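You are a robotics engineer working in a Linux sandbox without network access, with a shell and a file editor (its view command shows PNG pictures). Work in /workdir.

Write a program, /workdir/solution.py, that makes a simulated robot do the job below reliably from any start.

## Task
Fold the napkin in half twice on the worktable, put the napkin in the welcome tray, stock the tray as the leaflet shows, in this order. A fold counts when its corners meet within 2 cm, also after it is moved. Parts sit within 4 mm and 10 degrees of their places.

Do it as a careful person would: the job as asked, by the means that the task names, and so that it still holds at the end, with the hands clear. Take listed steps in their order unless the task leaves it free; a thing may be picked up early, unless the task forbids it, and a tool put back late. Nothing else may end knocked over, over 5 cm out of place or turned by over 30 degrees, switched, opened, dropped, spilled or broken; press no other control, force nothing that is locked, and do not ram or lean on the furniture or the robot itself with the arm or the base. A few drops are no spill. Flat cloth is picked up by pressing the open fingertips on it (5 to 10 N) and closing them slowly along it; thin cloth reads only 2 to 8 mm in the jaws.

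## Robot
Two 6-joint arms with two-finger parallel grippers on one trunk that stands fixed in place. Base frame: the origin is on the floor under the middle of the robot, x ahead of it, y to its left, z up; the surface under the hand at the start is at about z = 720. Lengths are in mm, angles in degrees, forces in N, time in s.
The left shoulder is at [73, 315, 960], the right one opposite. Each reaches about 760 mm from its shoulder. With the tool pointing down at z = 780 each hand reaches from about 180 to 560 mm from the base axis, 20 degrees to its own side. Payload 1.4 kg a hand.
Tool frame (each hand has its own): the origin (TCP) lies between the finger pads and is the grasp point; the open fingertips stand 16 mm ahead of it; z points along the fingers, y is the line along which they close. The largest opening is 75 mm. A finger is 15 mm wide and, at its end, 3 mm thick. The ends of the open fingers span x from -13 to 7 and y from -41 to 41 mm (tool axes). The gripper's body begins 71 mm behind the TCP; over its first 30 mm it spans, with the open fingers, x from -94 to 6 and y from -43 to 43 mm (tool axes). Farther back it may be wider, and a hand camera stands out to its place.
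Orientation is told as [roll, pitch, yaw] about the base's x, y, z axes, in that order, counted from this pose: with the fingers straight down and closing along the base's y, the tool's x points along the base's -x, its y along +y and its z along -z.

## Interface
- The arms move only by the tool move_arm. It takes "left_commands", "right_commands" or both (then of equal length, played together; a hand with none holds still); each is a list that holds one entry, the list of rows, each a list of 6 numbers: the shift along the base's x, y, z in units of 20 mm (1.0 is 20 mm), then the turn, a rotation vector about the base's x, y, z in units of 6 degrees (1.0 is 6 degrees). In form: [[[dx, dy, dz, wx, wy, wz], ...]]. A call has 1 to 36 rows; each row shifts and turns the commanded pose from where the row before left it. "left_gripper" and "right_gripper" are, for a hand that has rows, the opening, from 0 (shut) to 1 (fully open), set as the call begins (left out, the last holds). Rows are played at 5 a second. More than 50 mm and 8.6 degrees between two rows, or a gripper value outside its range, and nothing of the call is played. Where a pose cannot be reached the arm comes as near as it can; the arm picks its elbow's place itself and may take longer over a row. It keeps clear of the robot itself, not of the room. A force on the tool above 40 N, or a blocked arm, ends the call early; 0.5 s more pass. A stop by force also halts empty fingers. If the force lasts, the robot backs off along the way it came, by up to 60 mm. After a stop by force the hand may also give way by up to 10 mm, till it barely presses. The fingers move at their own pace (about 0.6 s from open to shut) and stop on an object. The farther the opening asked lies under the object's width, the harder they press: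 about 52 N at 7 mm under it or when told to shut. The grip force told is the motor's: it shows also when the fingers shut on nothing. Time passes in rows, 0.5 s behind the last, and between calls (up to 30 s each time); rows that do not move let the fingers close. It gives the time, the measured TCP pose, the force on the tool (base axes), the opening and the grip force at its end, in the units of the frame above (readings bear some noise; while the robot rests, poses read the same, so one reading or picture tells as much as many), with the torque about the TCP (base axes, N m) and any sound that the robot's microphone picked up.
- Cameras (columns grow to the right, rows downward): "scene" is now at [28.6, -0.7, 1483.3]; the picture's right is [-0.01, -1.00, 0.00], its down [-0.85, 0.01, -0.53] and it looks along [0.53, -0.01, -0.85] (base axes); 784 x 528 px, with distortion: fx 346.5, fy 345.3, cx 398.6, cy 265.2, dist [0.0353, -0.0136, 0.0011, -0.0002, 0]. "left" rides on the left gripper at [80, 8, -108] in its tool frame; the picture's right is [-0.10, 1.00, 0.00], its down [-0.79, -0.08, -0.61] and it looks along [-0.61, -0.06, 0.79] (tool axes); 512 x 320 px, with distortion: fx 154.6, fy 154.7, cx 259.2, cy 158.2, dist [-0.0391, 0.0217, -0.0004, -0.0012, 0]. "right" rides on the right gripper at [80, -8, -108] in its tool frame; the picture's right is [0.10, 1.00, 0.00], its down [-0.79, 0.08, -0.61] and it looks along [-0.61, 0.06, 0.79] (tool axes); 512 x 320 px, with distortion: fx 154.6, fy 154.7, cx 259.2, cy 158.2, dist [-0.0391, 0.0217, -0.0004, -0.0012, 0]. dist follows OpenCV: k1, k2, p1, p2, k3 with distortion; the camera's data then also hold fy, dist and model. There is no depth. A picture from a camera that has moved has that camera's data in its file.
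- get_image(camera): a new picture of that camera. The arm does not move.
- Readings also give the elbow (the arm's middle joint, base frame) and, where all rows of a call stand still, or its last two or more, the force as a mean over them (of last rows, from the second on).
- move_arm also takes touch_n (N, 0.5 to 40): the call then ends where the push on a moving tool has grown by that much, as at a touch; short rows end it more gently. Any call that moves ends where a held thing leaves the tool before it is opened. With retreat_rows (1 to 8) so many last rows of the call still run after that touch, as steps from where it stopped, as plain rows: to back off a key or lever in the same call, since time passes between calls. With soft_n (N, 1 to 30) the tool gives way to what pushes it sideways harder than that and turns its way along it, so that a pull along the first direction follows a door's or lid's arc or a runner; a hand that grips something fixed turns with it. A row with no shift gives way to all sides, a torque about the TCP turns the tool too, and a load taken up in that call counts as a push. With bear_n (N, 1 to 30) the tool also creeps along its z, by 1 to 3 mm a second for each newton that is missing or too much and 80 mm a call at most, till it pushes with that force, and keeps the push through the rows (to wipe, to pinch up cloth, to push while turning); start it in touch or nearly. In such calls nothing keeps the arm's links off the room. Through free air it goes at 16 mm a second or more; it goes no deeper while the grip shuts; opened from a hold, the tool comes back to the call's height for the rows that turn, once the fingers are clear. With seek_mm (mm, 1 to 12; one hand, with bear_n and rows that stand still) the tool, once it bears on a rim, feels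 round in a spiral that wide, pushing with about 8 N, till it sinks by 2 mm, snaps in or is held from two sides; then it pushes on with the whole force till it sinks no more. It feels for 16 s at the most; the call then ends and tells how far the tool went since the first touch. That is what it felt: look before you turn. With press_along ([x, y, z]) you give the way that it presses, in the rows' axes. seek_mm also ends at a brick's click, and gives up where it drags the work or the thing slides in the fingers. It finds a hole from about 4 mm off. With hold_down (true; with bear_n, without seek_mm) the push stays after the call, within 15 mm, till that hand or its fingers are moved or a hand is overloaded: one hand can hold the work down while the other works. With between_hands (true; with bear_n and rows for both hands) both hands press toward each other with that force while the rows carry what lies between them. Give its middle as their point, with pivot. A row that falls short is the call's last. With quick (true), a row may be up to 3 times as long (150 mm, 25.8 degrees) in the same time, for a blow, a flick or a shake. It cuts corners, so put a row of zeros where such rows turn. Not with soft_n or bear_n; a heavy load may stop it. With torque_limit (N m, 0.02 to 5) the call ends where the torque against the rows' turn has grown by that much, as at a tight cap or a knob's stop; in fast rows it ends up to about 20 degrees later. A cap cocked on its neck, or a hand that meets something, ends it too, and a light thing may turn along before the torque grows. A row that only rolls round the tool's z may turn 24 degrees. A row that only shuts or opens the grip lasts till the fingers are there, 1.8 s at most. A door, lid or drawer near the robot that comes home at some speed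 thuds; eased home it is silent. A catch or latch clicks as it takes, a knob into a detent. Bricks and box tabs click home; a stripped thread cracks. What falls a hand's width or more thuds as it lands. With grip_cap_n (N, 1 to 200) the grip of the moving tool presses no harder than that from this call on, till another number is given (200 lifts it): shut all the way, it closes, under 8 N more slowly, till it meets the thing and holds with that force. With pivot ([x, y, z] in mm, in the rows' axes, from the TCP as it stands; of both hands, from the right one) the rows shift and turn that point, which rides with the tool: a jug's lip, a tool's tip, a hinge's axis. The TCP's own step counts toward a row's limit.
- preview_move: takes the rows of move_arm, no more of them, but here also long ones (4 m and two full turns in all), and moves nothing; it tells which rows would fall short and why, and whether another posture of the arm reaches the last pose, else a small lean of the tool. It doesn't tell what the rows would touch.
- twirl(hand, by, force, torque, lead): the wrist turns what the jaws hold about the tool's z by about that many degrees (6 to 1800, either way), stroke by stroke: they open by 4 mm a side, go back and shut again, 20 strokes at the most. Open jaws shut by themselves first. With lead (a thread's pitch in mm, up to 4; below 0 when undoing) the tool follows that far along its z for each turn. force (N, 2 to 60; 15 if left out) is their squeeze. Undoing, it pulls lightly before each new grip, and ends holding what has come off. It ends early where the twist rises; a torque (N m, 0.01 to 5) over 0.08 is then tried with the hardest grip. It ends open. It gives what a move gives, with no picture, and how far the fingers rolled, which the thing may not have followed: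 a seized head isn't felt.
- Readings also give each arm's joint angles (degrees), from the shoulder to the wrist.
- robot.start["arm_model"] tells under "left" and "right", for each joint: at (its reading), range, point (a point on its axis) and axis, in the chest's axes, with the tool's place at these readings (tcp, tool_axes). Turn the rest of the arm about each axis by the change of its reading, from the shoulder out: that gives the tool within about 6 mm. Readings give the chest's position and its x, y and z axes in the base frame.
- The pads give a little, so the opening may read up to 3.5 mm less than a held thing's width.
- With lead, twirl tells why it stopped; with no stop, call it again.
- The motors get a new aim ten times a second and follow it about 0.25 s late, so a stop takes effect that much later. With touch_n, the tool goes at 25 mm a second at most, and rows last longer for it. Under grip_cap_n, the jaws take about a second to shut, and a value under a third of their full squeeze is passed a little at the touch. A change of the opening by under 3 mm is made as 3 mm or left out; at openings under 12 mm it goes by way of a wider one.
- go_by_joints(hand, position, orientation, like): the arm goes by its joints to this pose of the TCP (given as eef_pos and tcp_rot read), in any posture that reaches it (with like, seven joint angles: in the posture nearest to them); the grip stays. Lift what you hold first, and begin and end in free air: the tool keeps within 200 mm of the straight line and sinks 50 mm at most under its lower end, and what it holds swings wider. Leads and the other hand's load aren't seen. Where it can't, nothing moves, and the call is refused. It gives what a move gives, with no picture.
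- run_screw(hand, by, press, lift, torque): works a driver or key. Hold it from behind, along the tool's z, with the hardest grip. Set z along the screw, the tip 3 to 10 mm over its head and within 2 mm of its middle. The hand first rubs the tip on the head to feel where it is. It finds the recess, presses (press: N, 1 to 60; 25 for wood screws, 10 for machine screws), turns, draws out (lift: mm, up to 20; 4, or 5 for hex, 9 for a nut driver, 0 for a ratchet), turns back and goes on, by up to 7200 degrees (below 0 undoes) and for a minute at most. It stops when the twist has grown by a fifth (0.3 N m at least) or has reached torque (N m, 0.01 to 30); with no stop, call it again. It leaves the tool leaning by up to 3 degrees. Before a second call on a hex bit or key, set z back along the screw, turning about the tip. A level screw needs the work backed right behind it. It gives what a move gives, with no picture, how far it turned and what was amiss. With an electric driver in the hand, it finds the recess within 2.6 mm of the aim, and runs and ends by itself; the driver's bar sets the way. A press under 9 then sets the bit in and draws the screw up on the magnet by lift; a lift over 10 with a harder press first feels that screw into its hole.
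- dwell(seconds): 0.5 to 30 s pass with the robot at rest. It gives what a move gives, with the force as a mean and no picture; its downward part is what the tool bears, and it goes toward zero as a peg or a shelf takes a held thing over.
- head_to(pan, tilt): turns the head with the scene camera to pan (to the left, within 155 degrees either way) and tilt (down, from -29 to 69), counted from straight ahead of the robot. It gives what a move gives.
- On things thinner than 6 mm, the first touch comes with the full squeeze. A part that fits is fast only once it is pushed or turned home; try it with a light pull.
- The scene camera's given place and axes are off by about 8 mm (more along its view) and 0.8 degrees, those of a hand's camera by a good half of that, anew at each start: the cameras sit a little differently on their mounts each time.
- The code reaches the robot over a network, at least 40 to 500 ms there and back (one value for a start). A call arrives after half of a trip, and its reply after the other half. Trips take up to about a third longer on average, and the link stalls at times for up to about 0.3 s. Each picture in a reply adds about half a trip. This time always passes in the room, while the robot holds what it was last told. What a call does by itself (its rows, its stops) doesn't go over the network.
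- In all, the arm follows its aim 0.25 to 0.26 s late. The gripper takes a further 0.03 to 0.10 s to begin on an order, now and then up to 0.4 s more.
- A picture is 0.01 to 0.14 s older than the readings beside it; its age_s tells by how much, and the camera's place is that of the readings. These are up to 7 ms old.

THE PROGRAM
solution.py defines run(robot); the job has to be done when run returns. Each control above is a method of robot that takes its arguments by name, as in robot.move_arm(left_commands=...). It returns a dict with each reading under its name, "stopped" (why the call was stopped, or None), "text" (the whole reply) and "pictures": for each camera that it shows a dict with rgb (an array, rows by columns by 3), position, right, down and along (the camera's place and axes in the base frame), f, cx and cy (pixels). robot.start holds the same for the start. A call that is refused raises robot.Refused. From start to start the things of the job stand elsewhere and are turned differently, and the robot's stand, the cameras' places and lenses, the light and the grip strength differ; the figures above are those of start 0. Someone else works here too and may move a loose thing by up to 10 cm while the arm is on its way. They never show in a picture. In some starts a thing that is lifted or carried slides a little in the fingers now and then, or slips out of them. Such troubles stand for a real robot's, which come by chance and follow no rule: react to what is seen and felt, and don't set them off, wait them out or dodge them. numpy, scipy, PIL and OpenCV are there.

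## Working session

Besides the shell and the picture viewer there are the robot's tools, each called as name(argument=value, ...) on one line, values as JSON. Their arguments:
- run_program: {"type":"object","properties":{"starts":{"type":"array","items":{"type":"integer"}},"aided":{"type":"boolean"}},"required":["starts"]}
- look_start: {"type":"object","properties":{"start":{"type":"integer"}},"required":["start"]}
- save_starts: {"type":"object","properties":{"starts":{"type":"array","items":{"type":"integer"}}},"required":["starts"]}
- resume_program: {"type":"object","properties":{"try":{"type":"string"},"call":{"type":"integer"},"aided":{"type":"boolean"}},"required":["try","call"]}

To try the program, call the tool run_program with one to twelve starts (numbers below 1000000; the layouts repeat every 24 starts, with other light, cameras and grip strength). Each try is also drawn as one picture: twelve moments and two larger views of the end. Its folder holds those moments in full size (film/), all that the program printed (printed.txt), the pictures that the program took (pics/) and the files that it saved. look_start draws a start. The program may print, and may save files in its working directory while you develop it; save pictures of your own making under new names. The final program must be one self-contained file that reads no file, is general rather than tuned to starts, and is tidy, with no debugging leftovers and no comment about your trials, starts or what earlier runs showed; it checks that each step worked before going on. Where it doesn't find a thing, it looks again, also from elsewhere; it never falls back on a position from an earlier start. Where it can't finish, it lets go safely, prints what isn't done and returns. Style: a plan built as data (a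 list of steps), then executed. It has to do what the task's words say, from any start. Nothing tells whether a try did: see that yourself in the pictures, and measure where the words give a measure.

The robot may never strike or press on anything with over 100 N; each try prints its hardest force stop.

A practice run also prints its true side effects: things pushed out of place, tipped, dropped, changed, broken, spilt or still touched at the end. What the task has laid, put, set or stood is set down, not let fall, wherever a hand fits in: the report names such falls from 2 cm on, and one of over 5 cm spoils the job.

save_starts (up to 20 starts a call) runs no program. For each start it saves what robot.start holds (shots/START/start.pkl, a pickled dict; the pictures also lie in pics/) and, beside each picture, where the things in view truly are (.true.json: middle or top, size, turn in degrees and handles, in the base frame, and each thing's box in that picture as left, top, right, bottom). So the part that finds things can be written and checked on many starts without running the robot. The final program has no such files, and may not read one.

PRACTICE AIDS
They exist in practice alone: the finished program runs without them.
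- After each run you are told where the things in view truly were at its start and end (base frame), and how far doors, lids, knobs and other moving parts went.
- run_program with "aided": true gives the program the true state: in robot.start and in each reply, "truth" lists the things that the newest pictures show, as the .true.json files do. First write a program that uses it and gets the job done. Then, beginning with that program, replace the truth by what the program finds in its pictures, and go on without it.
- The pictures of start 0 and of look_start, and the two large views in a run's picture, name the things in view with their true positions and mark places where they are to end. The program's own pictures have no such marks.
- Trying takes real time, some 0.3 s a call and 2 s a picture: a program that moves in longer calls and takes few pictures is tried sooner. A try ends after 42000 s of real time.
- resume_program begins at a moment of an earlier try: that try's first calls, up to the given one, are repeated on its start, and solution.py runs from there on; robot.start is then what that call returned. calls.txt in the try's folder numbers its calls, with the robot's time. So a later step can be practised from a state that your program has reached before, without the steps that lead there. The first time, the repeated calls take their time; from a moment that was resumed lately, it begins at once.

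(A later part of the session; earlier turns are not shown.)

```bash
cd /workdir/dev; cat src/m_napkin.py
```

```text
# ---------------------------------------------------------------- handling the napkin

HALF = NAPKIN / 2
RIDGE_INSET = 17.0
P = dict(op1=44, f1=8, knee=0.72, inset=0, depth=30, cap=8, low=14, back=28, dip=60, roll1=20, roll2=20, ahead2=210, fs=10, wipe=1, reach=95, insf=16, insc=18, opf=72, opc=72, ff=20, fc=16, shake=0, unpinch=0)


@dataclass
class Pinch:
    """Where the fingertips meet the cloth, and the hand's yaw, opening and lean there."""
    point: np.ndarray
    yaw: float
    opening: float = 50.0
    lean: float = 0.0
    cost: float = 0.0
    press: float = 8.0
    squeeze: float = 60.0

    @property
    def pose(self):
        return by_nib(self.point, tool(self.yaw, self.lean))


@dataclass
class Lay:
    """A planned lift of the napkin through the stops of `rise`, and its way down through the points of `slope`.

    A stop gives, for each hand, the point of its nib and its orientation. `across` points from the right hand to the left.
    """
    pinches: dict
    rise: list
    across: np.ndarray
    widest: float
    slope: list
    rolls: tuple = (0,) * 12

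    def stop(self, middle, span, roll=0.0):
        return {arm: (middle + arm.side * span / 2 * self.across, turn(np.radians(roll) * Y) @ R) for arm, (_, R) in self.rise[-1].items()}

    def descent(self, span):
        return [self.stop(point, span, roll) for point, roll in zip(self.slope, self.rolls)]


def slope(start, end, hanging):
    """The way down for cloth that hangs this far under the fingers, so that it trails behind them from its first touch."""
    return [start + (end - start) * t + height * Z
            for t, height in ((0, hanging + 45), (0, hanging + 15), (0.42, P['knee'] * hanging), (0.88, 0.1 * hanging + 4), (1, 6))]


class ClothWork(Worker):
    """Pinching, hanging and laying cloth."""

    grips = ()
    failures = ()

    def see_cloth(self):
        self.park()
        view = self.overview()
        self.table.add(view, self.covered)
        uv = view.project(self.table.points)
        cloth = find_cloth(view, self.table, grow(hidden(view, self.table, self.things()), 1))
        wood = grow(bare_wood(sample(view.rgb.astype(np.float32), uv), view.shows(uv)), 2)
        self.free = (wood | grow(cloth.mask, 5)) & ~self.covered
        return cloth

    def is_free(self, middle, way, long, wide, spare=4):
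        d = (self.table.points[::3, ::3] - middle) @ np.array([way, np.cross(Z, way)]).T
        inside = (np.abs(d) < [long / 2, wide / 2]).all(-1)
        return (inside & ~self.free[::3, ::3]).sum() < spare

    def pinch_options(self, arm, wish, spread, leans):
        """Pinches like the wished one that an arm can make with both fingertips on the table, each with the arm's shape."""
        options, out = [], bearing(wish.point - arm.chain.base)
        for change, flip in itertools.product(range(-spread, spread + 1, 10), (0, 180)):
            yaw, last = out + wrap(wish.yaw + change + flip - out), None
            for lean in sorted(leans, key=abs) if abs(yaw - out) < (90 if spread > 20 else 130) else []:
                if spread > 20 and last is not None and lean < last + 15:
                    continue
                cost = (change / (5 + spread / 4)) ** 2 + (lean / 35) ** 2 + (lean / 36) ** 6 + (abs(yaw - out) / 100) ** 4
                pinch = replace(wish, yaw=yaw, lean=lean, cost=cost)
                q = arm.joints(shifted(pinch.pose, -8 * Z), margin=9)
                if q is not None and clearance(arm.shape(q, wish.opening), self.solids()) > 5 and self.can_rise(arm, pinch.pose):
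                    last = lean
                    options.append((pinch, arm.shape(q, wish.opening)))
        return options

    def can_rise(self, arm, pose):
        try:
            return all(self.leaned(arm, nib_of(pose) + by * Z, pose[1], 7.0) for by in (70, 170))
        except Trouble:
            return False

    def choose_pinches(self, wishes, spread, leans=range(-25, 41, 5)):
        """The best pinches like the wished ones that the hands can make together."""
        if sum(arm.side * wish.point[1] for arm, wish in wishes.items()) < -40 and len(wishes) > 1:
            return None
        options = [self.pinch_options(arm, wish, spread, leans) for arm, wish in wishes.items()]
        best, least = None, np.inf
        for choice in sorted(itertools.product(*options), key=lambda c: sum(pinch.cost for pinch, _ in c)):
            pinches, shapes = zip(*choice)
            cost = sum(pinch.cost for pinch in pinches)
            if cost > least:
                break
            gap = gap_between(*shapes) if len(shapes) > 1 else np.inf
            cost += 0.2 * max(ARM_GAP + 12 - gap, 0)
            if gap > ARM_GAP and cost < least:
                best, least = dict(zip(wishes, pinches)), cost
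        return best

    def holding(self, stop, margins=(11.0,)):
        """Poses for a stop, leaned as reach and room need it."""
        for margin, gap, least in itertools.product(margins, (ARM_GAP + 10, ARM_GAP), (-30, 10, 20, 30, 40)):
            try:
                poses = {arm: self.leaned(arm, point, R, margin, least, margin, 4.0) for arm, (point, R) in stop.items()}
            except Trouble:
                continue
            if self.gap(poses, 5) > gap - 11 + margin:
                return poses
        raise Trouble('the hands cannot hold the napkin there')

    def carry(self, stops, **options):
        poses = [self.holding(stop, (11.0, 7.0, 3.0)) for stop in stops]
        self.body.move({arm: [p[arm] for p in poses] for arm in stops[0]}, **options)

    def approach(self, pinches):
        """Brings open fingertips to just above the cloth. Returns the poses in which they will touch it."""
        self.travel({arm: self.raised(arm, pinch.pose, 70) for arm, pinch in pinches.items()},
                    {arm: pinch.opening for arm, pinch in pinches.items()})
        for arm in pinches:
            self.look(arm)
        poses = {arm: self.leaned(arm, pinch.point, pinch.pose[1], 6.0) for arm, pinch in pinches.items()}
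        hover = {arm: shifted(pose, 12 * Z) for arm, pose in poses.items()}
        self.body.move({arm: [pose] for arm, pose in hover.items()}, pace=18)
        self.body.settle(hover, within=1.2, rounds=3, degrees=1.0)
        return poses

    def pinch(self, pinches, lift=25.0):
        """Presses open fingertips on the cloth, shuts them and lifts. A light press takes the upper layer, a firm one all."""
        poses, like = self.approach(pinches), next(iter(pinches.values()))
        self.body.move({arm: [shifted(pose, -2 * Z)] for arm, pose in poses.items()}, pace=8, rest=3, push={arm: -pinch.press * Z for arm, pinch in pinches.items()}, pressing=True)
        HOOK('pressed', poses)
        for _ in range(2):
            if not self.body.grip({arm: 0 for arm in poses}, rows=9, grip_cap_n=like.squeeze)['stopped']:
                break
        HOOK('shut')
        self.body.move({arm: [self.raised(arm, pose, lift)] for arm, pose in poses.items()}, pace=15)
        HOOK('lifted')
        self.check_held(poses)

    @staticmethod
    def holds_cloth(arm):
        return 0.3 < arm.opening < 24 and arm.squeeze > 1

    def check_held(self, arms):
        if not all(map(self.holds_cloth, arms)):
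            raise Trouble('the napkin is not in the fingers')

    def let_go(self, arms, opening=30):
        if arms:
            self.grips = [nib_of(arm.pose) for arm in arms]
            self.body.grip({arm: max(opening, arm.opening) for arm in arms}, rows=3)
            self.body.move({arm: [self.raised(arm, arm.pose, 35), self.raised(arm, shifted(arm.pose, 20 * arm.side * Y), 70)]
                            for arm in arms}, pace=20, rest=0)

    def stretch(self, lay):
        """Moves the hands apart till the cloth between them is taut. Returns how far apart they are."""
        def span():
            return (nib_of(self.left.pose) - nib_of(self.right.pose)) @ lay.across

        top = np.mean([point for point, _ in lay.rise[-1].values()], axis=0)
        while span() < lay.widest - 6:
            before, step = span(), min(lay.widest / 8, lay.widest - span())
            self.carry([lay.stop(top, before + step)], pace=10, pressing=True)
            self.check_held(self.arms)
            if span() < before + 0.5 * step:
                break
        return span()

    def plan_lay(self, pinches, slope, across, widest=0.0, follow=None, rolls=(0,) * 12):
        """How to lift the napkin and draw it down a slope, with the hands abreast along `across`.

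        The hands turn by the share `follow` of the cloth's turn; without it they turn as suits their reach.
        """
        middle = np.mean([pinch.point for pinch in pinches.values()], axis=0)
        top = at_height((middle + slope[0]) / 2, slope[0][2])
        line = sum(arm.side * (pinch.point - middle) for arm, pinch in pinches.items())
        spin = wrap(bearing(across) - bearing(line)) if widest else 0.0
        span = widest and np.clip(0.95 * norm(line), min(160, widest - 8), widest - 8)
        for share in (follow,) if follow else (1.0, 0.6, 0.2):
            rise = [{} for _ in range(4)]
            for arm, pinch in pinches.items():
                yaw, lean = pinch.yaw + share * spin, pinch.lean
                if not follow:
                    yaw, lean = -arm.side * share * np.clip(-arm.side * (pinch.yaw + spin), -35, 110), 0
                for stop, t, up in zip(rise, (0.1, 0.4, 0.7, 1), (0.45, 0.75, 0.9, 1)):
                    aside = arm.side * (norm(line) + t * (span - norm(line))) / 2 * heading(bearing(line) + t * spin)
                    stop[arm] = (middle + (top - middle) * [t, t, up] + aside,
                                 tool(pinch.yaw + t * (yaw - pinch.yaw), pinch.lean + t * (lean - pinch.lean)))
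            lay = Lay(pinches, rise, heading(bearing(line) + spin), widest, slope, rolls)
            try:
                for stop in [stop for apart in {span, widest} for stop in lay.descent(apart)[::-1] + [lay.stop(top, apart)]] + rise:
                    self.holding(stop)
                for a, b in itertools.pairwise(lay.descent(span)):
                    self.holding({arm: blend(a[arm], b[arm], 0.5) for arm in a}, (7.0,))
                return lay
            except Trouble:
                continue
        return None

    def shake(self, lay, span):
        """Shakes the hanging napkin, which opens its folded corners."""
        middle = at_height([self.table.low[0] + 120, lay.slope[0][1]], lay.slope[0][2] + 20)
        try:
            for way in (-1, 1):
                self.holding(lay.stop(middle + way * 75 * X, span), (5.0,))
        except Trouble:
            HOOK('note', 'no shake')
            return
        self.carry([lay.stop(middle, span)], pace=28, loaded=True, rest=3)
        HOOK('before')
        steps = {1: [50, -100, 100, -100, 100, -100, 50, 0], 2: [-70, 0, 140, 0, -140, 0, 140, -140, 70, 0]}[P['shake']]
        aims = {arm: arm.q + arm.lag for arm in lay.pinches}
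        reply = self.body.call('move_arm', quick=True, **{arm.name + '_commands': [[[step / 20, 0, 0, 0, 0, 0] for step in steps]] for arm in aims})
        for arm, aim in aims.items():
            arm.lag = np.zeros(6) if reply['stopped'] or 'out of reach' in reply['text'] else aim - arm.q
        HOOK('after')

    def smooth_out(self, pinches):
        """Opens the fingers while they press on the table, which flattens what they have pinched up."""
        poses = {arm: self.leaned(arm, at_height(nib_of(arm.pose), TABLE_Z - 2), arm.pose[1], 4.0) for arm in pinches}
        self.body.move({arm: [pose] for arm, pose in poses.items()}, pace=8, rest=2, push={arm: -6 * Z for arm in poses}, pressing=True)
        self.body.grip({arm: pinch.opening for arm, pinch in pinches.items()}, rows=3)

    def lay(self, lay, spreading=False):
        """Takes hold of the napkin, hangs it and lays it down again."""
        HOOK('plan', lay.pinches)
        arms = list(lay.pinches)
        try:
            self.pinch(lay.pinches)
            self.carry(lay.rise, pace=28)
            self.check_held(arms)
            span = self.stretch(lay) - lay.widest / 80 if lay.widest else 0
            if spreading and P['shake']:
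                self.shake(lay, span)
            self.carry(lay.descent(span)[:1], pace=22, rest=3, loaded=True)
            self.check_held(arms)
            HOOK('hang')
            self.carry(lay.descent(span)[1:], pace=18, loaded=True)
            if spreading and P['unpinch']:
                self.smooth_out(lay.pinches)
            HOOK('down')
            self.failures = ()
        except Trouble:
            self.failures += (lay.pinches,)
            self.sink([arm for arm in arms if self.holds_cloth(arm)])
            raise
        finally:
            self.let_go([arm for arm in arms if arm.opening < 20 or nib_of(arm.pose)[2] < TABLE_Z + 40])

    def sink(self, arms):
        """Takes hands that still hold cloth down to the middle of the free table, if they can get there."""
        try:
            if arms and max(nib_of(arm.pose)[2] for arm in arms) > TABLE_Z + 45:
                place, middle = self.free_places()[0], np.mean([nib_of(arm.pose) for arm in arms], axis=0)
                self.carry([{arm: (at_height(place + nib_of(arm.pose) - middle, z), arm.pose[1]) for arm in arms}
                            for z in (middle[2], TABLE_Z + 20)], pace=25, loaded=True)
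        except Trouble:
            pass

    def free_places(self):
        """Middles of free patches of table for the open napkin, the roomiest and handiest first."""
        wish, found = np.array([self.table.low[0] + 168, 0, TABLE_Z]), []
        taken = np.pad(~self.free, 1, constant_values=True).astype(np.float32)
        for spare in (120, 100, 80, 60, 40, 20, 0, -20, -40):
            cells = ((NAPKIN + np.array([spare, min(spare, 30)])) / CELL).astype(int)
            blocked = cv2.boxFilter(taken, -1, tuple(cells), normalize=False, borderType=cv2.BORDER_REPLICATE)[1:-1, 1:-1]
            places = self.table.points[blocked < 25]
            if len(places):
                cost = np.linalg.norm((places - wish) * [3, 1, 1], axis=1) - spare - min(spare, 40)
                found.append((cost.min(), places[cost.argmin()]))
        if not found:
            raise Trouble('there is no room for the napkin on the table')
        return [place for _, place in sorted(found, key=lambda f: f[0])]


class NapkinWork(ClothWork):
    """Spreading and folding the napkin."""

    def long_slope(self, end, way, length):
        """A slope that starts as far back as there is room."""
        room = end[0] - max(self.table.low[0] - 45, 185) if way[0] > 0 else self.table.low[0] + 345 - end[0]
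        start = end - way * min(room / abs(way[0]), 1.4 * length)
        return [start + (length + 60) * Z, start + (length + 15) * Z, (start + end) / 2 + (length / 2 + 10) * Z, end + 5 * Z]

    def was_held(self, bend):
        return any(norm(flat(bend.point - grip)) < 80 for grip in self.grips)

    def two_hand_spreads(self, cloth):
        """Lays that take the napkin by the ends of a hem and draw it out with that hem in front."""
        choices = []
        for merit, start, end in cloth.hems()[:8] if cloth.area > 0.3 * NAPKIN ** 2 else cloth.far_sides():
            if min(start.hold[0][0], end.hold[0][0]) > self.table.low[0] + 15:
                merit -= 250 * (self.was_held(start) and self.was_held(end))
                for side, bends in ((1, (end, start)), (-1, (start, end))):
                    spin = abs(wrap(90 * side - bearing(end.point - start.point)))
                    if spin < 125:
                        choices.append((merit - 0.2 * spin + 25 * side, side, bends))
        ways = [(merit, side, {arm: Pinch(*bend.hold) for arm, bend in zip(self.arms, bends)}, 80, NAPKIN - 8, None) for merit, side, bends in choices]
        ways += [(merit + 60, side, self.hem_sweeps(cloth, bends), 20, NAPKIN + 14 - 2 * P['inset'], 1.0) for merit, side, bends in choices
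                 if P['inset'] and cloth.area > 0.62 * NAPKIN ** 2 and norm(bends[0].point - bends[1].point) > 225]
        for _, side, wishes, spread, widest, follow in sorted(ways, key=lambda way: -way[0])[:14]:
            pinches = self.is_new(wishes) and self.choose_pinches(wishes, spread)
            for place, share in itertools.product(self.free_places()[:3], (follow, None) if follow else (None,)) if pinches else []:
                end = place + side * (HALF - 8) * X
                if P['wipe'] and side > 0:
                    yield self.plan_lay(pinches, self.over_edge(end, NAPKIN - 14, 130), Y, widest, share)
                yield self.plan_lay(pinches, self.long_slope(end, side * X, NAPKIN - 14), Y, widest, share)

    def hem_sweeps(self, cloth, bends):
        """Pinches that take a hem by its edge and leave the corners alone."""
        wishes = {}
        for arm, bend, other in zip(self.arms, bends, bends[::-1]):
            along = unit(other.point - bend.point)
            inward = np.cross(Z, along) * np.sign(np.cross(Z, along) @ (cloth.middle - bend.point))
            d = cloth.outline - bend.point - P['inset'] * along
            edge = cloth.outline[(np.abs(d @ along) + 0.1 * np.abs(d @ inward)).argmin()]
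            wishes[arm] = Pinch(edge + (P['depth'] - 23) * inward, bearing(along), 46)
        return wishes

    def is_new(self, wishes):
        """Whether these pinches differ from those that have failed since the napkin last moved."""
        return not any(failed.keys() == wishes.keys() and all(norm(failed[arm].point - wish.point) < 12 for arm, wish in wishes.items())
                       for failed in self.failures)

    def one_hand_spreads(self, cloth):
        """Lays that take the napkin by a sharp tip and draw it out along the diagonal."""
        bends = [bend for bend in cloth.bends() if bend.hold[0][0] > self.table.low[0] + 15]
        for bend in sorted(bends, key=lambda bend: bend.angle - 60 * cloth.squareness(bend) + 80 * self.was_held(bend))[:4]:
            for arm in sorted(self.arms, key=lambda arm: -arm.side * bend.point[1]):
                wishes = {arm: Pinch(*bend.hold)}
                pinches = self.is_new(wishes) and self.choose_pinches(wishes, 80)
                way = heading(45 * arm.side)
                for place in self.free_places()[:3] if pinches else []:
                    yield self.plan_lay(pinches, self.long_slope(place + 160 * way, way, 1.15 * NAPKIN), Y)

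    def spread_once(self, cloth, one_hand=False):
        """Takes some of the folds out of the napkin by hanging it."""
        two, one = self.two_hand_spreads(cloth), self.one_hand_spreads(cloth)
        self.lay(first(itertools.chain(one, two) if one_hand else itertools.chain(two, one), 'the napkin offers no place to take it by'), True)

    def in_order(self, cloth):
        """The napkin's corners, counter-clockwise, with the side that was last held between the second and the third."""
        corners = cloth.corners()
        k = np.linalg.norm((corners + np.roll(corners, -1, axis=0)) / 2 - np.mean(self.grips, axis=0), axis=1).argmin()
        return np.roll(corners, 1 - k, axis=0)

    def lies_open(self, cloth):
        a, b, c, d = self.in_order(cloth)
        return (cloth.area > 0.9 * NAPKIN ** 2 and abs(norm(a - d) - NAPKIN) < 10 and min(norm(b - a), norm(c - d)) > NAPKIN - 22
                and abs(unit(b - a + c - d)[0]) > 0.85)

    def over_edge(self, end, hanging, dip):
        """The way for hanging cloth down in front of the table and then over the edge, which strokes it flat."""
        near = self.table.low[0]
        x = max(near - P['back'], 204)
        return [np.array([x, end[1], TABLE_Z + z]) for x, z in
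                ((x, hanging + 45), (x, hanging - dip), (near + 25, 0.6 * (hanging - dip)), (end[0] - 40, 16), (end[0], 6))]

    def abreast(self, wishes, leans):
        return self.choose_pinches(dict(zip(self.arms, sorted(wishes, key=lambda wish: -wish.point[1]))), 0, leans)

    def lanes(self, wide, long):
        """Middles of free lanes from the table's near edge: roomy ones near the robot's middle first."""
        x, found = self.table.low[0] + long / 2 + 8, []
        for spare, y in itertools.product((60, 30, 10, -10), sorted(range(-220, 221, 5), key=abs)):
            if all(abs(y - other) >= 20 for other in found) and self.is_free(np.array([x, y, TABLE_Z]), X, long, wide + spare):
                found.append(y)
        return found

    def folds(self, pinches, wide, ahead, roll):
        """Lays that take cloth by its middle line, so that its halves hang side by side."""
        for dip, y, far in itertools.product((P['dip'], -15), self.lanes(wide, ahead), (ahead, 175)) if pinches else ():
            way = self.over_edge(np.array([self.table.low[0] + far, y, TABLE_Z]), HALF - 10, dip)
            widest = norm(pinches[self.left].point - pinches[self.right].point) + 10
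            for rolls in ((0, 0, 0, roll, roll), (30, 35, 30, roll, roll), (30, 35, 30, 20, 20)):
                yield self.plan_lay(pinches, way, Y, widest, 1.0, rolls)

    def swivels(self, middle, closed):
        """Ways for both hands to turn the strip under their fingertips, so that one end points at the robot."""
        choices = []
        for angle, way, x, y in itertools.product((45, 60, 75, 90), (1, -1), range(165, 211, 15), range(-140, 141, 20)):
            place, spin = np.array([self.table.low[0] + x, y, TABLE_Z]), wrap(way * angle - bearing(closed))
            choices.append((norm(place - middle) + 3 * (90 - angle) + 0.5 * abs(spin) + 0.5 * abs(y) + x, place, spin, way))
        for spare, (_, place, spin, way) in itertools.product((12, -10, -30), sorted(choices, key=lambda choice: choice[0])):
            stops = [(middle + t * (place - middle), bearing(closed) + t * spin) for t in np.linspace(0, 1, 7)]
            if all(self.is_free(point, heading(yaw), HALF + spare, NAPKIN + spare) for point, yaw in stops[:1:-1]):
                across = HALF / 2 * heading(stops[-1][1])
                if self.abreast(self.across_strip(place + across, place - across), range(20, 46, 5)):
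                    yield self.presses(stops)

    def presses(self, stops):
        """The hands' ways for moving the strip through stops of its middle and its heading."""
        ways = {}
        for arm in self.arms:
            points = [point + arm.side * (P['reach'] + 0.5 * k) * heading(yaw + 90) for k, (point, yaw) in enumerate(stops)]
            start = bearing(points[3] - arm.chain.base) - stops[3][1]
            for lean in (0, 10, 20, 30, 40):
                way = [Pinch(point, start + yaw, 20, lean) for point, (_, yaw) in zip(points, stops)]
                if all(self.can_press(arm, pinch) for pinch in way[::-1]):
                    ways[arm] = way
                    break
            else:
                return None
        apart = all(self.gap({arm: way[k].pose for arm, way in ways.items()}, 20) > ARM_GAP for k in range(len(stops)))
        return ways if apart else None

    def can_press(self, arm, pinch):
        q = arm.joints(shifted(pinch.pose, -8 * Z), margin=9)
        return q is not None and clearance(arm.shape(q, pinch.opening), self.solids()) > 5

    def swivel(self, cloth):
        a, b, c, d = self.in_order(cloth)
        ways = first(self.swivels(cloth.middle, np.cross(unit(c - b + d - a), Z)), 'there is no room to turn the napkin')
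        HOOK('plan', {arm: way[0] for arm, way in ways.items()})
        poses = self.approach({arm: way[0] for arm, way in ways.items()})
        self.body.move({arm: [pose] for arm, pose in poses.items()}, pace=8, rest=3, push={arm: -P['fs'] * Z for arm in ways}, pressing=True)
        self.body.move({arm: [pinch.pose for pinch in way[1:]] for arm, way in ways.items()}, pace=14, bear=-P['fs'] * Z)
        self.let_go(self.arms, 20)
        way = ways[self.left]
        self.grips = [np.mean(self.grips, axis=0) + turn(np.radians(way[-1].yaw - way[0].yaw) * Z) @ ((b + c) / 2 - cloth.middle)]

    def fold_once(self, cloth):
        a, b, c, d = self.in_order(cloth)
        ends = cloth.on_border([a + HALF * unit(b - a), d + HALF * unit(c - d)], unit(b - a + c - d))
        HOOK('ends', ends)
        along = unit(ends[1] - ends[0])
        wishes = [Pinch(end + RIDGE_INSET * way, bearing(along), P['op1'], press=P['f1']) for end, way in zip(ends, (along, -along))]
        lays = (self.folds(self.abreast(wishes, range(least, 41, 5)), NAPKIN, 235, P['roll1']) for least in (10, 20, -25))
        self.lay(first(itertools.chain.from_iterable(lays), 'there is no room to fold the napkin'))

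    @staticmethod
    def across_strip(closed, free):
        """Pinches that raise both layers of the strip between a point of its closed edge and one of its hems."""
        across = unit(free - closed)
        return [Pinch(closed + P['insc'] * across, bearing(across), P['opc'], press=P['fc']),
                Pinch(free - P['insf'] * across, bearing(across), P['opf'], press=P['ff'])]

    def fold_again(self, cloth):
        a, b, c, d = self.in_order(cloth)
        closed, free = cloth.on_border([(b + c) / 2, (a + d) / 2], unit(c - b + d - a))
        HOOK('note', ('snap', [round(norm(p - q), 1) for p, q in zip((closed, free), [(b + c) / 2, (a + d) / 2])]))
        pinches = self.abreast(self.across_strip(closed, free), range(20, 46, 5))
        self.lay(first(self.folds(pinches, HALF, P['ahead2'], P['roll2']), 'there is no room to fold the napkin again'))

    def unfold_strip(self, cloth):
        """Takes the upper layer by its hem and draws the napkin out again."""
        a, b, c, d = self.in_order(cloth)
        inward = unit(b - a + c - d)
        for ends in sorted([(a, d), (d, a)], key=lambda ends: -ends[0][1]):
            along = unit(ends[1] - ends[0])
            side = np.sign(np.cross(along, inward)[2]) * -1
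            pinches = self.choose_pinches({arm: Pinch(end + 24 * way + 28 * inward, bearing(along), 36)
                                           for arm, end, way in zip(self.arms, ends, (along, -along))}, 20)
            for place in self.free_places()[:3] if pinches else []:
                yield self.plan_lay(pinches, self.long_slope(place + side * (HALF - 8) * X, side * X, NAPKIN - 14), Y, NAPKIN - 8)

    def unfold_by(self, point):
        """Takes the upper layer at a point and hangs the napkin from there."""
        for arm in sorted(self.arms, key=lambda arm: -arm.side * point[1]):
            pinches = self.choose_pinches({arm: Pinch(point, 0, 34)}, 80)
            way = heading(45 * arm.side)
            for place in self.free_places()[:3] if pinches else []:
                yield self.plan_lay(pinches, self.long_slope(place + 160 * way, way, 1.2 * NAPKIN), Y)

    def drag_way(self, pinch, middle, tray, way):
        """The stops that draw the folded napkin over the rim, so that it enters the tray along `way`."""
        start, end = pinch.point, tray.bed + 52 * way
        knee = tray.bed - min(190, 0.6 * norm(flat(tray.bed - start))) * way
        t = np.linspace(0, 1, 60)[:, None]
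        curve = (1 - t) ** 3 * start + 3 * t * (1 - t) * knee + t ** 3 * end
        marks = np.r_[0, np.cumsum(np.linalg.norm(np.diff(curve, axis=0), axis=1))]
        stops, behind, yaw = [], middle, pinch.yaw
        for last, point in itertools.pairwise(resampled(curve, marks, np.linspace(0, marks[-1], int(marks[-1] / 30) + 2))):
            yaw += wrap(bearing(point - behind) - bearing(last - behind))
            behind = point - unit(flat(point - behind)) * 1.3 * norm(start - middle)
            near = Solid(tray.centre, tray.axes, np.r_[TRAY_HALF, 50]).distance(point)
            stops.append((at_height(point, np.interp(near, [25, 90], [RIM_Z + 14, TABLE_Z + P['low']])), yaw))
        return stops + [(at_height(end + 6 * way, BED_Z + 8), yaw)]

    def put_in_tray(self, cloth, tray):
        """Takes the folded napkin by the middle of its last fold and draws it into the tray."""
        arm, (a, b, c, d) = self.right, self.in_order(cloth)
        along = unit(c - b)
        inward = np.cross(Z, along)
        wish = Pinch((b + c) / 2 + 8 * inward, bearing(along), 48, press=12, squeeze=P['cap'])
        choices = []
        for (pinch, _), k in itertools.product(self.pinch_options(arm, wish, 10, range(0, 41, 5)), range(4)):
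            way = heading(tray.yaw + 90 * k)
            veer = abs(wrap(bearing(way) - bearing(tray.bed - pinch.point)))
            if veer < 75:
                choices.append((pinch.cost + (veer / 40) ** 2 + (wrap(bearing(way) - bearing(-inward)) / 70) ** 2, pinch, way))
        for _, pinch, way in sorted(choices, key=lambda choice: choice[0]):
            stops = self.drag_way(pinch, cloth.middle, tray, way)
            for follow, roll in itertools.product((1.0, 0.7), (20, 0)):
                plan = [{arm: (point, turn(np.radians(roll) * max(0, (i + 4 - len(stops)) / 3) * np.cross(Z, way))
                               @ tool(pinch.yaw + follow * (yaw - pinch.yaw), pinch.lean * max(1 - i / 4, 0)))}
                        for i, (point, yaw) in enumerate(stops)]
                try:
                    for stop in plan:
                        self.holding(stop, (7.0,))
                except Trouble:
                    continue
                HOOK('plan', {arm: pinch})
                HOOK('note', ('drag', round(bearing(way)), follow, roll, round(stops[-1][1] - pinch.yaw)))
                try:
                    self.pinch({arm: pinch}, P['low'])
                    self.carry(plan[:len(plan) // 3], pace=14, loaded=True)
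                    HOOK('hang')
                    self.carry(plan[len(plan) // 3:], pace=14, loaded=True)
                    HOOK('down')
                finally:
                    self.let_go([arm], 26)
                return
        raise Trouble('the tray is out of reach')

HOOK=lambda *a: None
```

```bash
cd /workdir/dev; cat src/a_geometry.py src/c_arms.py
```

```text
"""Folds the napkin twice, lays it in the welcome tray and stocks the tray as the leaflet shows.

Lengths are in mm. A pose is a pair (position, rotation matrix). The head camera, levelled on the
table's edges, gives a map of the table top. Hand pictures are matched to that map, which tells
where the soft arms truly are; all work is done in the frame of that map.
"""
import cmath
import copy
import itertools
import math
from dataclasses import dataclass, field, replace

import cv2
import numpy as np
from scipy import ndimage
from scipy.optimize import least_squares, minimize
from scipy.spatial.transform import Rotation

# ---------------------------------------------------------------- geometry

X, Y, Z = np.eye(3)
DOWN = np.diag([-1.0, 1.0, -1.0])
JOINTS = [0, 1, 3, 4, 5, 6]


class Trouble(Exception):
    """A step did not work out."""


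def first(candidates, complaint):
    """The first candidate that is not None."""
    for candidate in candidates:
        if candidate is not None:
            return candidate
    raise Trouble(complaint)


def norm(v):
    return math.sqrt(np.vdot(v, v))


def clamp(value, low=-1.0, high=1.0):
    return min(max(value, low), high)


def unit(v):
    v = np.asarray(v, float)
    return v / max(norm(v), 1e-9)


def flat(v):
    return np.array([v[0], v[1], 0.0])


def at_height(p, z):
    return np.array([p[0], p[1], z], float)


def heading(degrees):
    return np.array([np.cos(np.radians(degrees)), np.sin(np.radians(degrees)), 0.0])


def bearing(v):
    return float(np.degrees(np.arctan2(v[1], v[0])))


def wrap(degrees, period=360.0):
    return (degrees + period / 2) % period - period / 2


def turn(vector):
    return cv2.Rodrigues(np.asarray(vector, float))[0]


def turn_of(R):
    return Rotation.from_matrix(R).as_rotvec()


def angle_between(R, S):
    return float(np.degrees(np.arccos(np.clip((np.trace(R.T @ S) - 1) / 2, -1, 1))))


def tool(yaw, lean=0.0, roll=0.0):
    """Fingers down, the camera behind them as seen along `yaw`, the tips leaning ahead by `lean`."""
    return turn(math.radians(yaw) * Z) @ turn(-math.radians(lean) * Y) @ turn(math.radians(roll) * X) @ DOWN


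def blend(a, b, t):
    return a[0] + t * (b[0] - a[0]), turn(t * turn_of(b[1] @ a[1].T)) @ a[1]


def shifted(pose, by):
    return pose[0] + by, pose[1]


class Chain:
    """An arm's kinematics: a swing, three joints in an upright plane, a bend and a roll."""

    def __init__(self, model, chest):
        P = np.array(model['point'], float)[JOINTS] + chest
        A = np.array([unit(a) for a in np.array(model['axis'], float)[JOINTS]])
        p = np.array(model['tcp'], float) + chest
        R = Rotation.from_matrix(np.array(model['tool_axes']).T).as_matrix()
        for i, a in enumerate(np.radians(model['at'])[JOINTS]):
            back = turn(-a * A[i])
            P[i + 1:] = P[i] + (P[i + 1:] - P[i]) @ back.T
            A[i + 1:] = A[i + 1:] @ back.T
            p, R = P[i] + back @ (p - P[i]), back @ R
        P[1:, 1] = P[0, 1]
        P[5, 2] = P[4, 2]
        self.P, self.A, self.p, self.R = P, np.round(A), p, R
        self.links = [complex(b[2] - a[2], b[0] - a[0]) for a, b in ((P[1], P[2]), (P[2], P[3]), (P[3], P[5]))]
        self.low, self.high = np.radians(np.array(model['range'])[JOINTS]).T
        self.base = flat(P[0])

    def frames(self, q):
        """The tool's pose, and a point and the axis of each joint."""
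        R, t = np.eye(3), np.zeros(3)
        P, A = np.zeros((6, 3)), np.zeros((6, 3))
        for i in range(6):
            P[i], A[i] = R @ self.P[i] + t, R @ self.A[i]
            R = R @ turn(q[i] * self.A[i])
            t = P[i] - R @ self.P[i]
        return R @ self.p + t, R @ self.R, P, A

    def pose(self, q):
        return self.frames(q)[:2]

    def solve(self, pose, margin=2.0):
        """Joint angles for a pose, `margin` degrees inside their ranges (the elbow thrice that); None if there are none."""
        R = pose[1] @ self.R.T
        wrist = pose[0] + R @ (self.P[5] - self.p)
        swing = math.atan2(wrist[1] - self.base[1], wrist[0] - self.base[0])
        M = turn(-swing * Z) @ R
        s = self.A[4][0]
        pitch, bend, roll = math.atan2(s * M[0, 1], s * M[2, 1]), math.acos(clamp(M[1, 1])), math.atan2(s * M[1, 0], -s * M[1, 2])
        upper, fore, hand = self.links
        aim = complex(wrist[2] - self.P[1][2], math.hypot(*(wrist - self.base)[:2]) + self.base[0] - self.P[1][0])
        aim -= hand * cmath.exp(1j * pitch)
        cosine = (abs(aim) ** 2 - abs(upper) ** 2 - abs(fore) ** 2) / (2 * abs(upper * fore))
        elbow = math.acos(clamp(cosine)) - cmath.phase(fore / upper)
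        shoulder = cmath.phase(aim / (upper + fore * cmath.exp(1j * elbow)))
        q = np.array([swing * self.A[0][2], shoulder, elbow, math.remainder(pitch - shoulder - elbow, math.tau), bend, roll])
        room = math.radians(margin)
        inside = (q >= self.low + room).all() and (q <= self.high - room).all() and elbow >= self.low[2] + 3 * room
        return q if inside and abs(cosine) < 1 else None


class View:
    """A picture with its camera."""

    def __init__(self, picture):
        self.rgb = picture['rgb']
        self.p = np.array(picture['position'], float)
        axes = np.array([picture['right'], picture['down'], picture['along']], float)
        self.R = Rotation.from_matrix(axes.T).as_matrix()
        self.K = np.array([[picture['f'], 0, picture['cx']], [0, picture['fy'], picture['cy']], [0, 0, 1.0]])
        self.dist = np.array(picture['dist'], float)

    def placed(self, p, R):
        view = copy.copy(self)
        view.p, view.R = p, R
        return view

    def moved(self, shift, spin=np.zeros(3)):
        return self.placed(self.p + shift, turn(spin) @ self.R)

    def project(self, points):
        c = (np.asarray(points, float) - self.p) @ self.R
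        z = np.maximum(c[..., 2], 1e-3)
        x, y = np.clip(c[..., 0] / z, -3, 3), np.clip(c[..., 1] / z, -3, 3)
        k1, k2, p1, p2 = self.dist[:4]
        r2 = np.minimum(x * x + y * y, 4.0)
        g = 1 + k1 * r2 + k2 * r2 * r2
        u = x * g + 2 * p1 * x * y + p2 * (r2 + 2 * x * x)
        v = y * g + p1 * (r2 + 2 * y * y) + 2 * p2 * x * y
        return np.stack([u * self.K[0, 0] + self.K[0, 2], v * self.K[1, 1] + self.K[1, 2]], -1)

    def rays(self, uv):
        uv = np.asarray(uv, float)
        n = cv2.undistortPointsIter(uv.reshape(-1, 1, 2), self.K, self.dist, None, None, (3, 20, 1e-6)).reshape(-1, 2)
        return (np.c_[n, np.ones(len(n))] @ self.R.T).reshape(uv.shape[:-1] + (3,))

    def on_plane(self, uv, z):
        d = self.rays(uv)
        return self.p + d * ((z - self.p[2]) / d[..., 2:])

    def shows(self, uv, pad=2):
        h, w = self.rgb.shape[:2]
        return (uv[..., 0] > pad) & (uv[..., 0] < w - 1 - pad) & (uv[..., 1] > pad) & (uv[..., 1] < h - 1 - pad)


def sample(image, uv):
    grid = uv.astype(np.float32) if uv.ndim == 3 else uv.astype(np.float32).reshape(1, -1, 2)
    out = cv2.remap(image, grid[..., 0], grid[..., 1], cv2.INTER_LINEAR, borderMode=cv2.BORDER_REPLICATE)
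    return out.reshape(uv.shape[:-1] + image.shape[2:])


def blur(image, sigma):
    return cv2.GaussianBlur(np.asarray(image, np.float32), (0, 0), sigma)


def local_mean(image, mask, sigma):
    return blur(image * mask, sigma) / (blur(mask, sigma) + 1e-6)


def logs(rgb):
    return np.log(rgb.astype(np.float32) + 8)


def disc(radius):
    return cv2.getStructuringElement(cv2.MORPH_ELLIPSE, (2 * radius + 1, 2 * radius + 1))


def grow(mask, radius):
    return cv2.dilate(mask.astype(np.uint8), disc(radius)) > 0


def shrink(mask, radius):
    return cv2.erode(mask.astype(np.uint8), disc(radius)) > 0
# ---------------------------------------------------------------- the arms

FULL_OPENING = 75.0
TIP = 16.0
SHORT = 'a hand fell short of its way'
# A joint stops this far short of its command, held by friction.
SLACK = np.radians([0.33, 1.12, 0.88, 0.7, 0.56, 0.62])
# In small steps: how far it stops short after turning back, how far it slips on when it does not,
# and the scatter of both.
SLACK_BACK = np.radians([0.24, 1.04, 0.82, 0.62, 0.55, 0.55])
SLIP = np.radians([0.02, 0.03, 0.17, 0.14, 0.08, 0.15])
SCATTER_BACK = np.radians([0.11, 0.33, 0.28, 0.2, 0.14, 0.16])
SCATTER_ON = np.radians([0.11, 0.15, 0.2, 0.2, 0.16, 0.15])
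# How far a joint gives way, in radians for a newton millimetre.
GIVE = np.radians([0.72, 0.72, 0.72, 3.0, 3.2, 3.0]) / 1000
# The outlines of the two fingertips in the right hand's picture, in pixels from their apexes,
# and where such an apex is on the tool.
TIP_OUTLINES = [np.array([[-1, 4.3], [-3.2, 4.6], [-6.8, 8.1], [-17.2, 20], [-27.7, 28], [-1.1, 28], [-0.2, 20], [-0.2, 4.6]]),
                np.array([[1.3, 4.3], [-0.5, 4.6], [-1.8, 8.3], [-3.2, 12.3], [-3.6, 28], [23.3, 28], [15.3, 20], [3.1, 4.6]])]
TIP_APEXES = np.array([[8.4, -38.8, 17.8], [8.4, 38.8, 17.8]])
# Spheres (x, y, z, radius) in the tool's frame: a shut finger, and the rest of the hand with its camera.
FINGER = np.array([[x, r, z, r] for z, back, r in ((14, 2, 2), (7, -8, 2.3), (0, -14, 2.8), (-10, -22, 3.5), (-20, -29, 4.5),
                                                  (-32, -38, 6), (-46, -58, 8), (-60, -80, 11))
                   for x in np.linspace(back, 7 - r, int((7 - back) / (2 * r + 3)) + 2)])
HAND = np.array([[x, y, -87, 17] for x in (-78, -44, -10) for y in (-28, 0, 28)]
                + [[-44, 0, -125, 40], [-66, 0, -166, 42], [-22, 0, -166, 42], [-44, 0, -205, 45]]
                + [[25, 0, -135, 12], [55, 0, -125, 12], [86, 0, -116, 21]])


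def find_tip(image, outline, expected):
    """The pixel of a fingertip's apex, dark before a bright ground, and how well it matches."""
    apex = np.array([27 if outline[:, 0].mean() < 0 else 16, 4])
    shape = np.zeros((30 * 8, 44 * 8), np.uint8)
    cv2.fillPoly(shape, [np.round((outline + apex + 0.5) * 8 - 0.5).astype(np.int32)], 255)
    shape = blur(cv2.resize(shape, (44, 30), interpolation=cv2.INTER_AREA), 0.9)
    u, v = np.round(expected - apex - 14).astype(int)
    score = cv2.matchTemplate(-np.clip(image[v:v + 58, u:u + 72], 70, 160), shape, cv2.TM_CCOEFF_NORMED)
    _, top, _, at = cv2.minMaxLoc(cv2.resize(score, None, fx=10, fy=10, interpolation=cv2.INTER_CUBIC))
    return np.array([u, v]) + apex + (np.array(at) - 4.5) / 10, top


class Arm:
    """One arm: its readings, and what the pictures have taught about where it truly is."""

    def __init__(self, name, start):
        self.name, self.side = name, (1 if name == 'left' else -1)
        self.chain = Chain(start['arm_model'][name], np.array(start['chest position']))
        self.update(start)
        self.lag = np.zeros(6)
        camera = View(start['pictures'][name])
        p, R = self.read
        self.camera = camera.placed(R.T @ (camera.p - p), R.T @ camera.R)
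        self.mount = np.zeros(3)
        self.backdrops, self.tips = [], [(None, 0.0)] * 2
        self.fixes = []
        self.weights = None

    def update(self, reply):
        roll, pitch, yaw = reply[self.name + '_tcp_rot']
        self.read = np.array(reply[self.name + '_eef_pos'], float), tool(yaw, -pitch, roll)
        q = np.radians(reply[self.name + '_joint angles'])[JOINTS]
        exact = self.chain.solve(self.read, -3)
        self.q = exact if exact is not None and np.abs(exact - q).max() < 0.01 else q
        self.opening = reply[self.name + '_opening']
        self.squeeze = reply[self.name + '_finger_force']
        self.force = np.array(reply[self.name + '_contact_force'], float)

    def fit_mount(self, rgb):
        """Shifts the camera on the tool so that the open fingertips are where its pictures show them."""
        self.backdrops.append(rgb[..., 0].astype(np.float32))
        images = self.backdrops[-1], np.percentile(self.backdrops, 85, axis=0).astype(np.float32)
        outlines = TIP_OUTLINES if self.side < 0 else [o * [-1, 1] for o in TIP_OUTLINES[::-1]]
        for i, expected in enumerate(self.camera.project(TIP_APEXES)):
            found = [find_tip(image, outlines[i], expected) for image in images]
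            self.tips[i] = max(found + [self.tips[i]], key=lambda tip: tip[1])
        if self.tip_match > 0.8:
            tips = np.array([uv for uv, _ in self.tips])
            self.mount = least_squares(lambda m: np.r_[(self.camera.moved(m).project(TIP_APEXES) - tips).ravel() / 0.3, m / 5],
                                       np.zeros(3)).x
            self.weights = None

    @property
    def tip_match(self):
        return min(match for _, match in self.tips)

    def _features(self, pose):
        return np.concatenate([pose[0] / 220, pose[1][:, 2] / 0.9, pose[1][:, 0] / 2.0])

    def _plane(self, pose):
        return turn(np.radians(bearing(pose[0] - self.chain.base)) * Z)

    @staticmethod
    def _kernel(a, b):
        d = ((a[:, None] - b[None]) ** 2).sum(-1)
        parts = np.stack([np.ones_like(d), np.exp(-d / 2), np.exp(-d / 0.08)])
        spread = np.array([[6, 7, 0.8]] * 3 + [np.radians([3.5, 1.0, 0.12])] * 3)
        return np.tensordot(spread ** 2, parts, 1)

    def _learn(self):
        """Gaussian-process regression of the true pose's offset from the read one."""
        fixes, offsets, noise = self.fixes[-80:], [], []
        for age, (read, seen, spread) in enumerate(fixes[::-1]):
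            R = seen.R @ self.camera.R.T
            lever = -R @ (self.camera.p + self.mount)
            S = self._plane(read).T
            offsets.append(np.r_[S @ (seen.p + lever - read[0]), S @ turn_of(R @ read[1].T)])
            T = np.block([[S, S @ np.cross(np.eye(3), lever).T], [np.zeros((3, 3)), S]])
            stale = np.r_[[1.0] * 3, np.radians([0.15] * 3)] * min(age, 1)
            noise.append(np.diag(T @ spread @ T.T) * (1 if age else 0.3) + stale ** 2)
        self.places = np.array([self._features(read) for read, _, _ in fixes[::-1]])
        K = self._kernel(self.places, self.places)
        self.weights = np.array([np.linalg.solve(K[k] + np.diag(np.array(noise)[:, k]), np.array(offsets)[:, k])
                                 for k in range(6)])

    def _offset(self, read):
        if not self.fixes:
            return np.zeros(3), np.eye(3)
        if self.weights is None:
            self._learn()
        e = (self._kernel(self._features(read)[None], self.places)[:, 0] * self.weights).sum(1)
        S = self._plane(read)
        return S @ e[:3], turn(S @ e[3:])

    def to_true(self, read):
        shift, spin = self._offset(read)
        return read[0] + shift, spin @ read[1]

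    def to_read(self, pose):
        read = pose
        for _ in range(3):
            shift, spin = self._offset(read)
            read = pose[0] - shift, spin.T @ pose[1]
        return read

    @property
    def pose(self):
        return self.to_true(self.read)

    def joints(self, pose, margin=3.0):
        return self.chain.solve(self.to_read(pose), margin)

    def view_from(self, pose, view):
        return view.placed(pose[0] + pose[1] @ (self.camera.p + self.mount), pose[1] @ self.camera.R)

    def shape(self, q, opening):
        """Spheres that fill the hand and the forearm: their middles and radii."""
        read_p, read_R, P, A = self.chain.frames(q)
        p, R = self.to_true((read_p, read_R))
        fingers = FINGER + [0, opening / 2, 0, 0]
        hand = np.vstack([fingers, fingers * [1, -1, 1, 1], HAND])
        bend = P[3] + 0.73 * turn(0.24 * A[2]) @ (P[2] - P[3])
        links = [*np.linspace(P[3], bend, 5), (bend + P[2]) / 2, P[2], P[4], P[4] + 30 * unit(P[4] - P[5])]
        return np.vstack([p + hand[:, :3] @ R.T, links]), np.r_[hand[:, 3], 45, 40, 40, 40, 50, 50, 50, 36, 36]

    def along_line(self, *poses):
        """The joints' track for straight moves through the poses."""
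        track, a = [self.q], self.pose
        for b in poses:
            n = int(max(norm(b[0] - a[0]) / 20, angle_between(a[1], b[1]) / 6)) + 1
            for t in np.arange(1, n + 1) / n:
                q = self.joints(blend(a, b, t), 4.0 if t < 1 else 1.0)
                if q is not None:
                    track.extend(np.linspace(track[-1], q, int(np.abs(q - track[-1]).max() / 0.2) + 2)[1:])
            if q is None:
                raise Trouble(f'the {self.name} hand cannot reach {b[0].round()}')
            a = b
        return np.array(track)

    def along_joints(self, *stops):
        """The joints' track for even turns through the given joint angles."""
        track = [self.q]
        for q in stops:
            track.extend(np.linspace(track[-1], q, int(np.abs(q - track[-1]).max() / 0.08) + 2)[1:])
        return np.array(track)

    def effort(self, track, pace):
        """For each point of a track, the rows that it takes to get there."""
        poses = [self.chain.pose(q) for q in track]
        steps = [max(norm(b[0] - a[0]) / pace, angle_between(a[1], b[1]) / min(6.0, 0.3 * pace), 1e-6)
                 for a, b in zip(poses, poses[1:])]
        return np.r_[0, np.cumsum(steps)]

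    def commands(self, track, pressing, bear):
        """The joint commands that make the joints follow a track in spite of their friction, with the force `bear` on the way."""
        lead = self.lag if pressing else np.clip(self.lag - self.strain(track[0], bear), -1.35 * SLACK, 1.35 * SLACK)
        held, commands = track[0].copy(), [track[0] + self.lag]
        for q in track[1:]:
            moving = np.abs(q - held) > np.radians(0.04)
            way = np.sign(q - held)
            lead = np.where(moving & (way * lead < 0.7 * SLACK), way * SLACK, lead)
            held = np.where(moving, q, held)
            commands.append(np.clip(q + lead + self.strain(q, bear), self.chain.low + 0.004, self.chain.high - 0.004))
        return np.array(commands)

    def strain(self, q, force):
        """How far the joint commands must lead for the tool to push with a force."""
        if force is None:
            return 0.0
        at, _, P, A = self.chain.frames(q)
        return GIVE * (np.cross(A, at - P) @ force)

    def fine_command(self, goal, stiffness):
        """The joint command for a last small correction. Only joints that do more good than harm take part."""
        p, R = self.to_read(goal)
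        at, Rat, P, A = self.chain.frames(self.q)
        J = np.vstack([np.cross(A, at - P).T, A.T]) * stiffness[:, None]
        e = np.r_[p - at, turn_of(R @ Rat.T)] * stiffness
        choices = []
        for used in itertools.product((False, True), repeat=6):
            K = J * used
            step = np.linalg.solve(K.T @ K + 300 * np.eye(6), K.T @ e)
            onward = step * self.lag > 0.6 * SLACK_BACK * np.abs(step)
            scatter = K * np.where(onward, SCATTER_ON, SCATTER_BACK)
            choices.append((norm(e - K @ step) ** 2 + 0.7 * (scatter ** 2).sum(), step, onward))
        _, step, onward = min(choices, key=lambda c: c[0])
        way = np.sign(step)
        back = way * (SLACK_BACK + 0.5 * np.clip(way * self.lag + SLACK_BACK, -0.006, 0.002))
        lead = np.where(onward, self.lag - way * np.minimum(SLIP, 0.5 * np.abs(step)), back)
        return self.q + step + np.where(step == 0, self.lag, lead)


def resampled(track, marks, at):
    return np.array([np.interp(at, marks, column) for column in track.T]).T


def rows_between(poses):
    return np.array([np.r_[(b[0] - a[0]) / 20, np.degrees(turn_of(b[1] @ a[1].T)) / 6] for a, b in zip(poses, poses[1:])])


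class Body:
    """The robot: moves in true poses, and pictures with their true cameras."""

    def __init__(self, robot):
        self.robot = robot
        self.left, self.right = Arm('left', robot.start), Arm('right', robot.start)
        self.arms = (self.left, self.right)

    def call(self, control, **arguments):
        try:
            reply = getattr(self.robot, control)(**arguments)
        except self.robot.Refused as refusal:
            raise Trouble(f'{control} was refused: {refusal}')
        if 'left_eef_pos' in reply:
            for arm in self.arms:
                arm.update(reply)
        return reply

    def picture(self, camera):
        return View(self.call('get_image', camera=camera)['pictures'][camera])

    def play(self, tracks, pace=35.0, rest=1, grips=None, push=None, bear=None, pressing=False, loaded=False, **options):
        """Plays joint tracks together, at about `pace` mm a row. Returns why they ended early, if they did.

        The forces in `push` are built up in the rows of `rest`. With `pressing` a push that the hands already exert is kept.
        `loaded` hands may be held back by what they touch.
        """
        efforts = {arm: arm.effort(track, pace) for arm, track in tracks.items()}
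        n = int(np.ceil(1.2 * max(e[-1] for e in efforts.values())))
        t = np.linspace(0, 1, n + 1)
        t = np.r_[t - 0.1 * np.sin(2 * np.pi * t) * min(1, 6 / n), np.ones(rest)]
        paths = {arm: resampled(track, efforts[arm], t * efforts[arm][-1]) for arm, track in tracks.items()}
        commands = {arm: arm.commands(path, pressing, bear) for arm, path in paths.items()}
        if push is not None:
            for arm, c in commands.items():
                c[-rest:] += np.linspace(0, 1, rest + 1)[1:, None] * arm.strain(tracks[arm][-1], push[arm])
        while True:
            rows = {arm: rows_between([arm.chain.pose(q) for q in c]) for arm, c in commands.items()}
            too_long = np.flatnonzero(np.any([(np.linalg.norm(r[:, :3], axis=1) > 2.4) | (np.linalg.norm(r[:, 3:], axis=1) > 1.4)
                                              for r in rows.values()], axis=0))
            if not len(too_long):
                break
            commands = {arm: np.insert(c, too_long + 1, (c[too_long] + c[too_long + 1]) / 2, axis=0) for arm, c in commands.items()}
        count = len(next(iter(rows.values())))
        for part in np.array_split(np.arange(count), (count + 35) // 36):
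            arguments = {arm.name + '_commands': [r[part].tolist()] for arm, r in rows.items()}
            arguments.update({arm.name + '_gripper': float(np.clip(g / FULL_OPENING, 0, 1)) for arm, g in (grips or {}).items()})
            reply = self.call('move_arm', **arguments, **options)
            if reply['stopped'] or 'out of reach' in reply['text']:
                for arm in tracks:
                    arm.lag = np.zeros(6)
                return reply['stopped'] or SHORT
        for arm in tracks:
            arm.lag = commands[arm][-1] - arm.q
            if not pressing and not loaded and bear is None:
                steps = np.diff(paths[arm][max(n - 4, 0):n + 1], axis=0)
                last = steps.sum(0)
                sure = (np.abs(last) > np.radians(1.0)) & (np.abs(steps).sum(0) < 1.01 * np.abs(last))
                give = np.radians(0.3)
                middle, half = np.where(sure, np.sign(last) * SLACK, 0), np.where(sure, give, SLACK + give)
                arm.lag = np.clip(arm.lag, middle - half, middle + half)
        return None

    def follow(self, tracks, **options):
        """Plays joint tracks that have to run to about their end."""
        why = self.play(tracks, **options)
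        if why and (why != SHORT or any(norm(arm.chain.pose(track[-1])[0] - arm.read[0]) > 25 for arm, track in tracks.items())):
            raise Trouble(why)

    def move(self, ways, **options):
        """Straight moves through poses, for one arm or both."""
        self.follow({arm: arm.along_line(*poses) for arm, poses in ways.items()}, **options)

    def settle(self, goals, within=1.0, rounds=4, upright=0.5, degrees=1.5):
        """Small moves until the hands are at their goals. `upright` weighs errors in height."""
        stiffness = np.r_[1, 1, upright, [np.degrees(within / degrees)] * 3]
        for _ in range(rounds):
            errors = {arm: np.r_[goal[0] - arm.pose[0], turn_of(goal[1] @ arm.pose[1].T)] * stiffness
                      for arm, goal in goals.items()}
            commands = {arm: arm.fine_command(goals[arm], stiffness) for arm, e in errors.items()
                        if max(norm(e[:3]), norm(e[3:])) > within}
            arguments = {}
            for arm, command in commands.items():
                path = np.linspace(arm.q + arm.lag, command, 3)
                if np.abs(path[-1] - path[0]).max() > 1e-4:
                    rows = rows_between([arm.chain.pose(q) for q in path[[0, 1, 2, 2]]])
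                    arguments[arm.name + '_commands'] = [rows.tolist()]
            if not arguments:
                return
            stopped = self.call('move_arm', **arguments)['stopped']
            for arm, command in commands.items():
                arm.lag = np.zeros(6) if stopped else np.clip(command - arm.q, -2 * SLACK, 2 * SLACK)

    def grip(self, openings, rows=2, **options):
        arguments = {}
        for arm, opening in openings.items():
            arguments[arm.name + '_commands'] = [[[0.0] * 6] * rows]
            arguments[arm.name + '_gripper'] = float(np.clip(opening / FULL_OPENING, 0, 1))
        return self.call('move_arm', **arguments, **options)

    def look(self, arm, table, covered):
        """A hand's picture with its true camera. Its match with the map teaches the arm where it is."""
        given = self.picture(arm.name)
        R = given.R @ arm.camera.R.T
        read = given.p - R @ arm.camera.p, R
        if arm.opening > FULL_OPENING - 0.5 and len(arm.backdrops) < 16:
            arm.fit_mount(given.rgb)
        guess = arm.view_from(arm.to_true(read), given)
        settled = len(arm.fixes) > 2
        view, fit, spread = table.locate(guess, covered, not arm.fixes)
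        if arm.fixes and fit < 0.6 and not settled:
            view, fit, spread = table.locate(guess, covered, True)
        close = norm(view.p - guess.p) < 25 and angle_between(view.R, guess.R) < 3
        self.last_fit = fit, view, guess, spread
        if fit > 0.62 and (close or not settled or fit > 0.8):
            arm.fixes.append((read, view, spread * (0.3 / (1.1 - fit)) ** -2))
            arm.weights = None
        return arm.view_from(arm.to_true(read), given)
```

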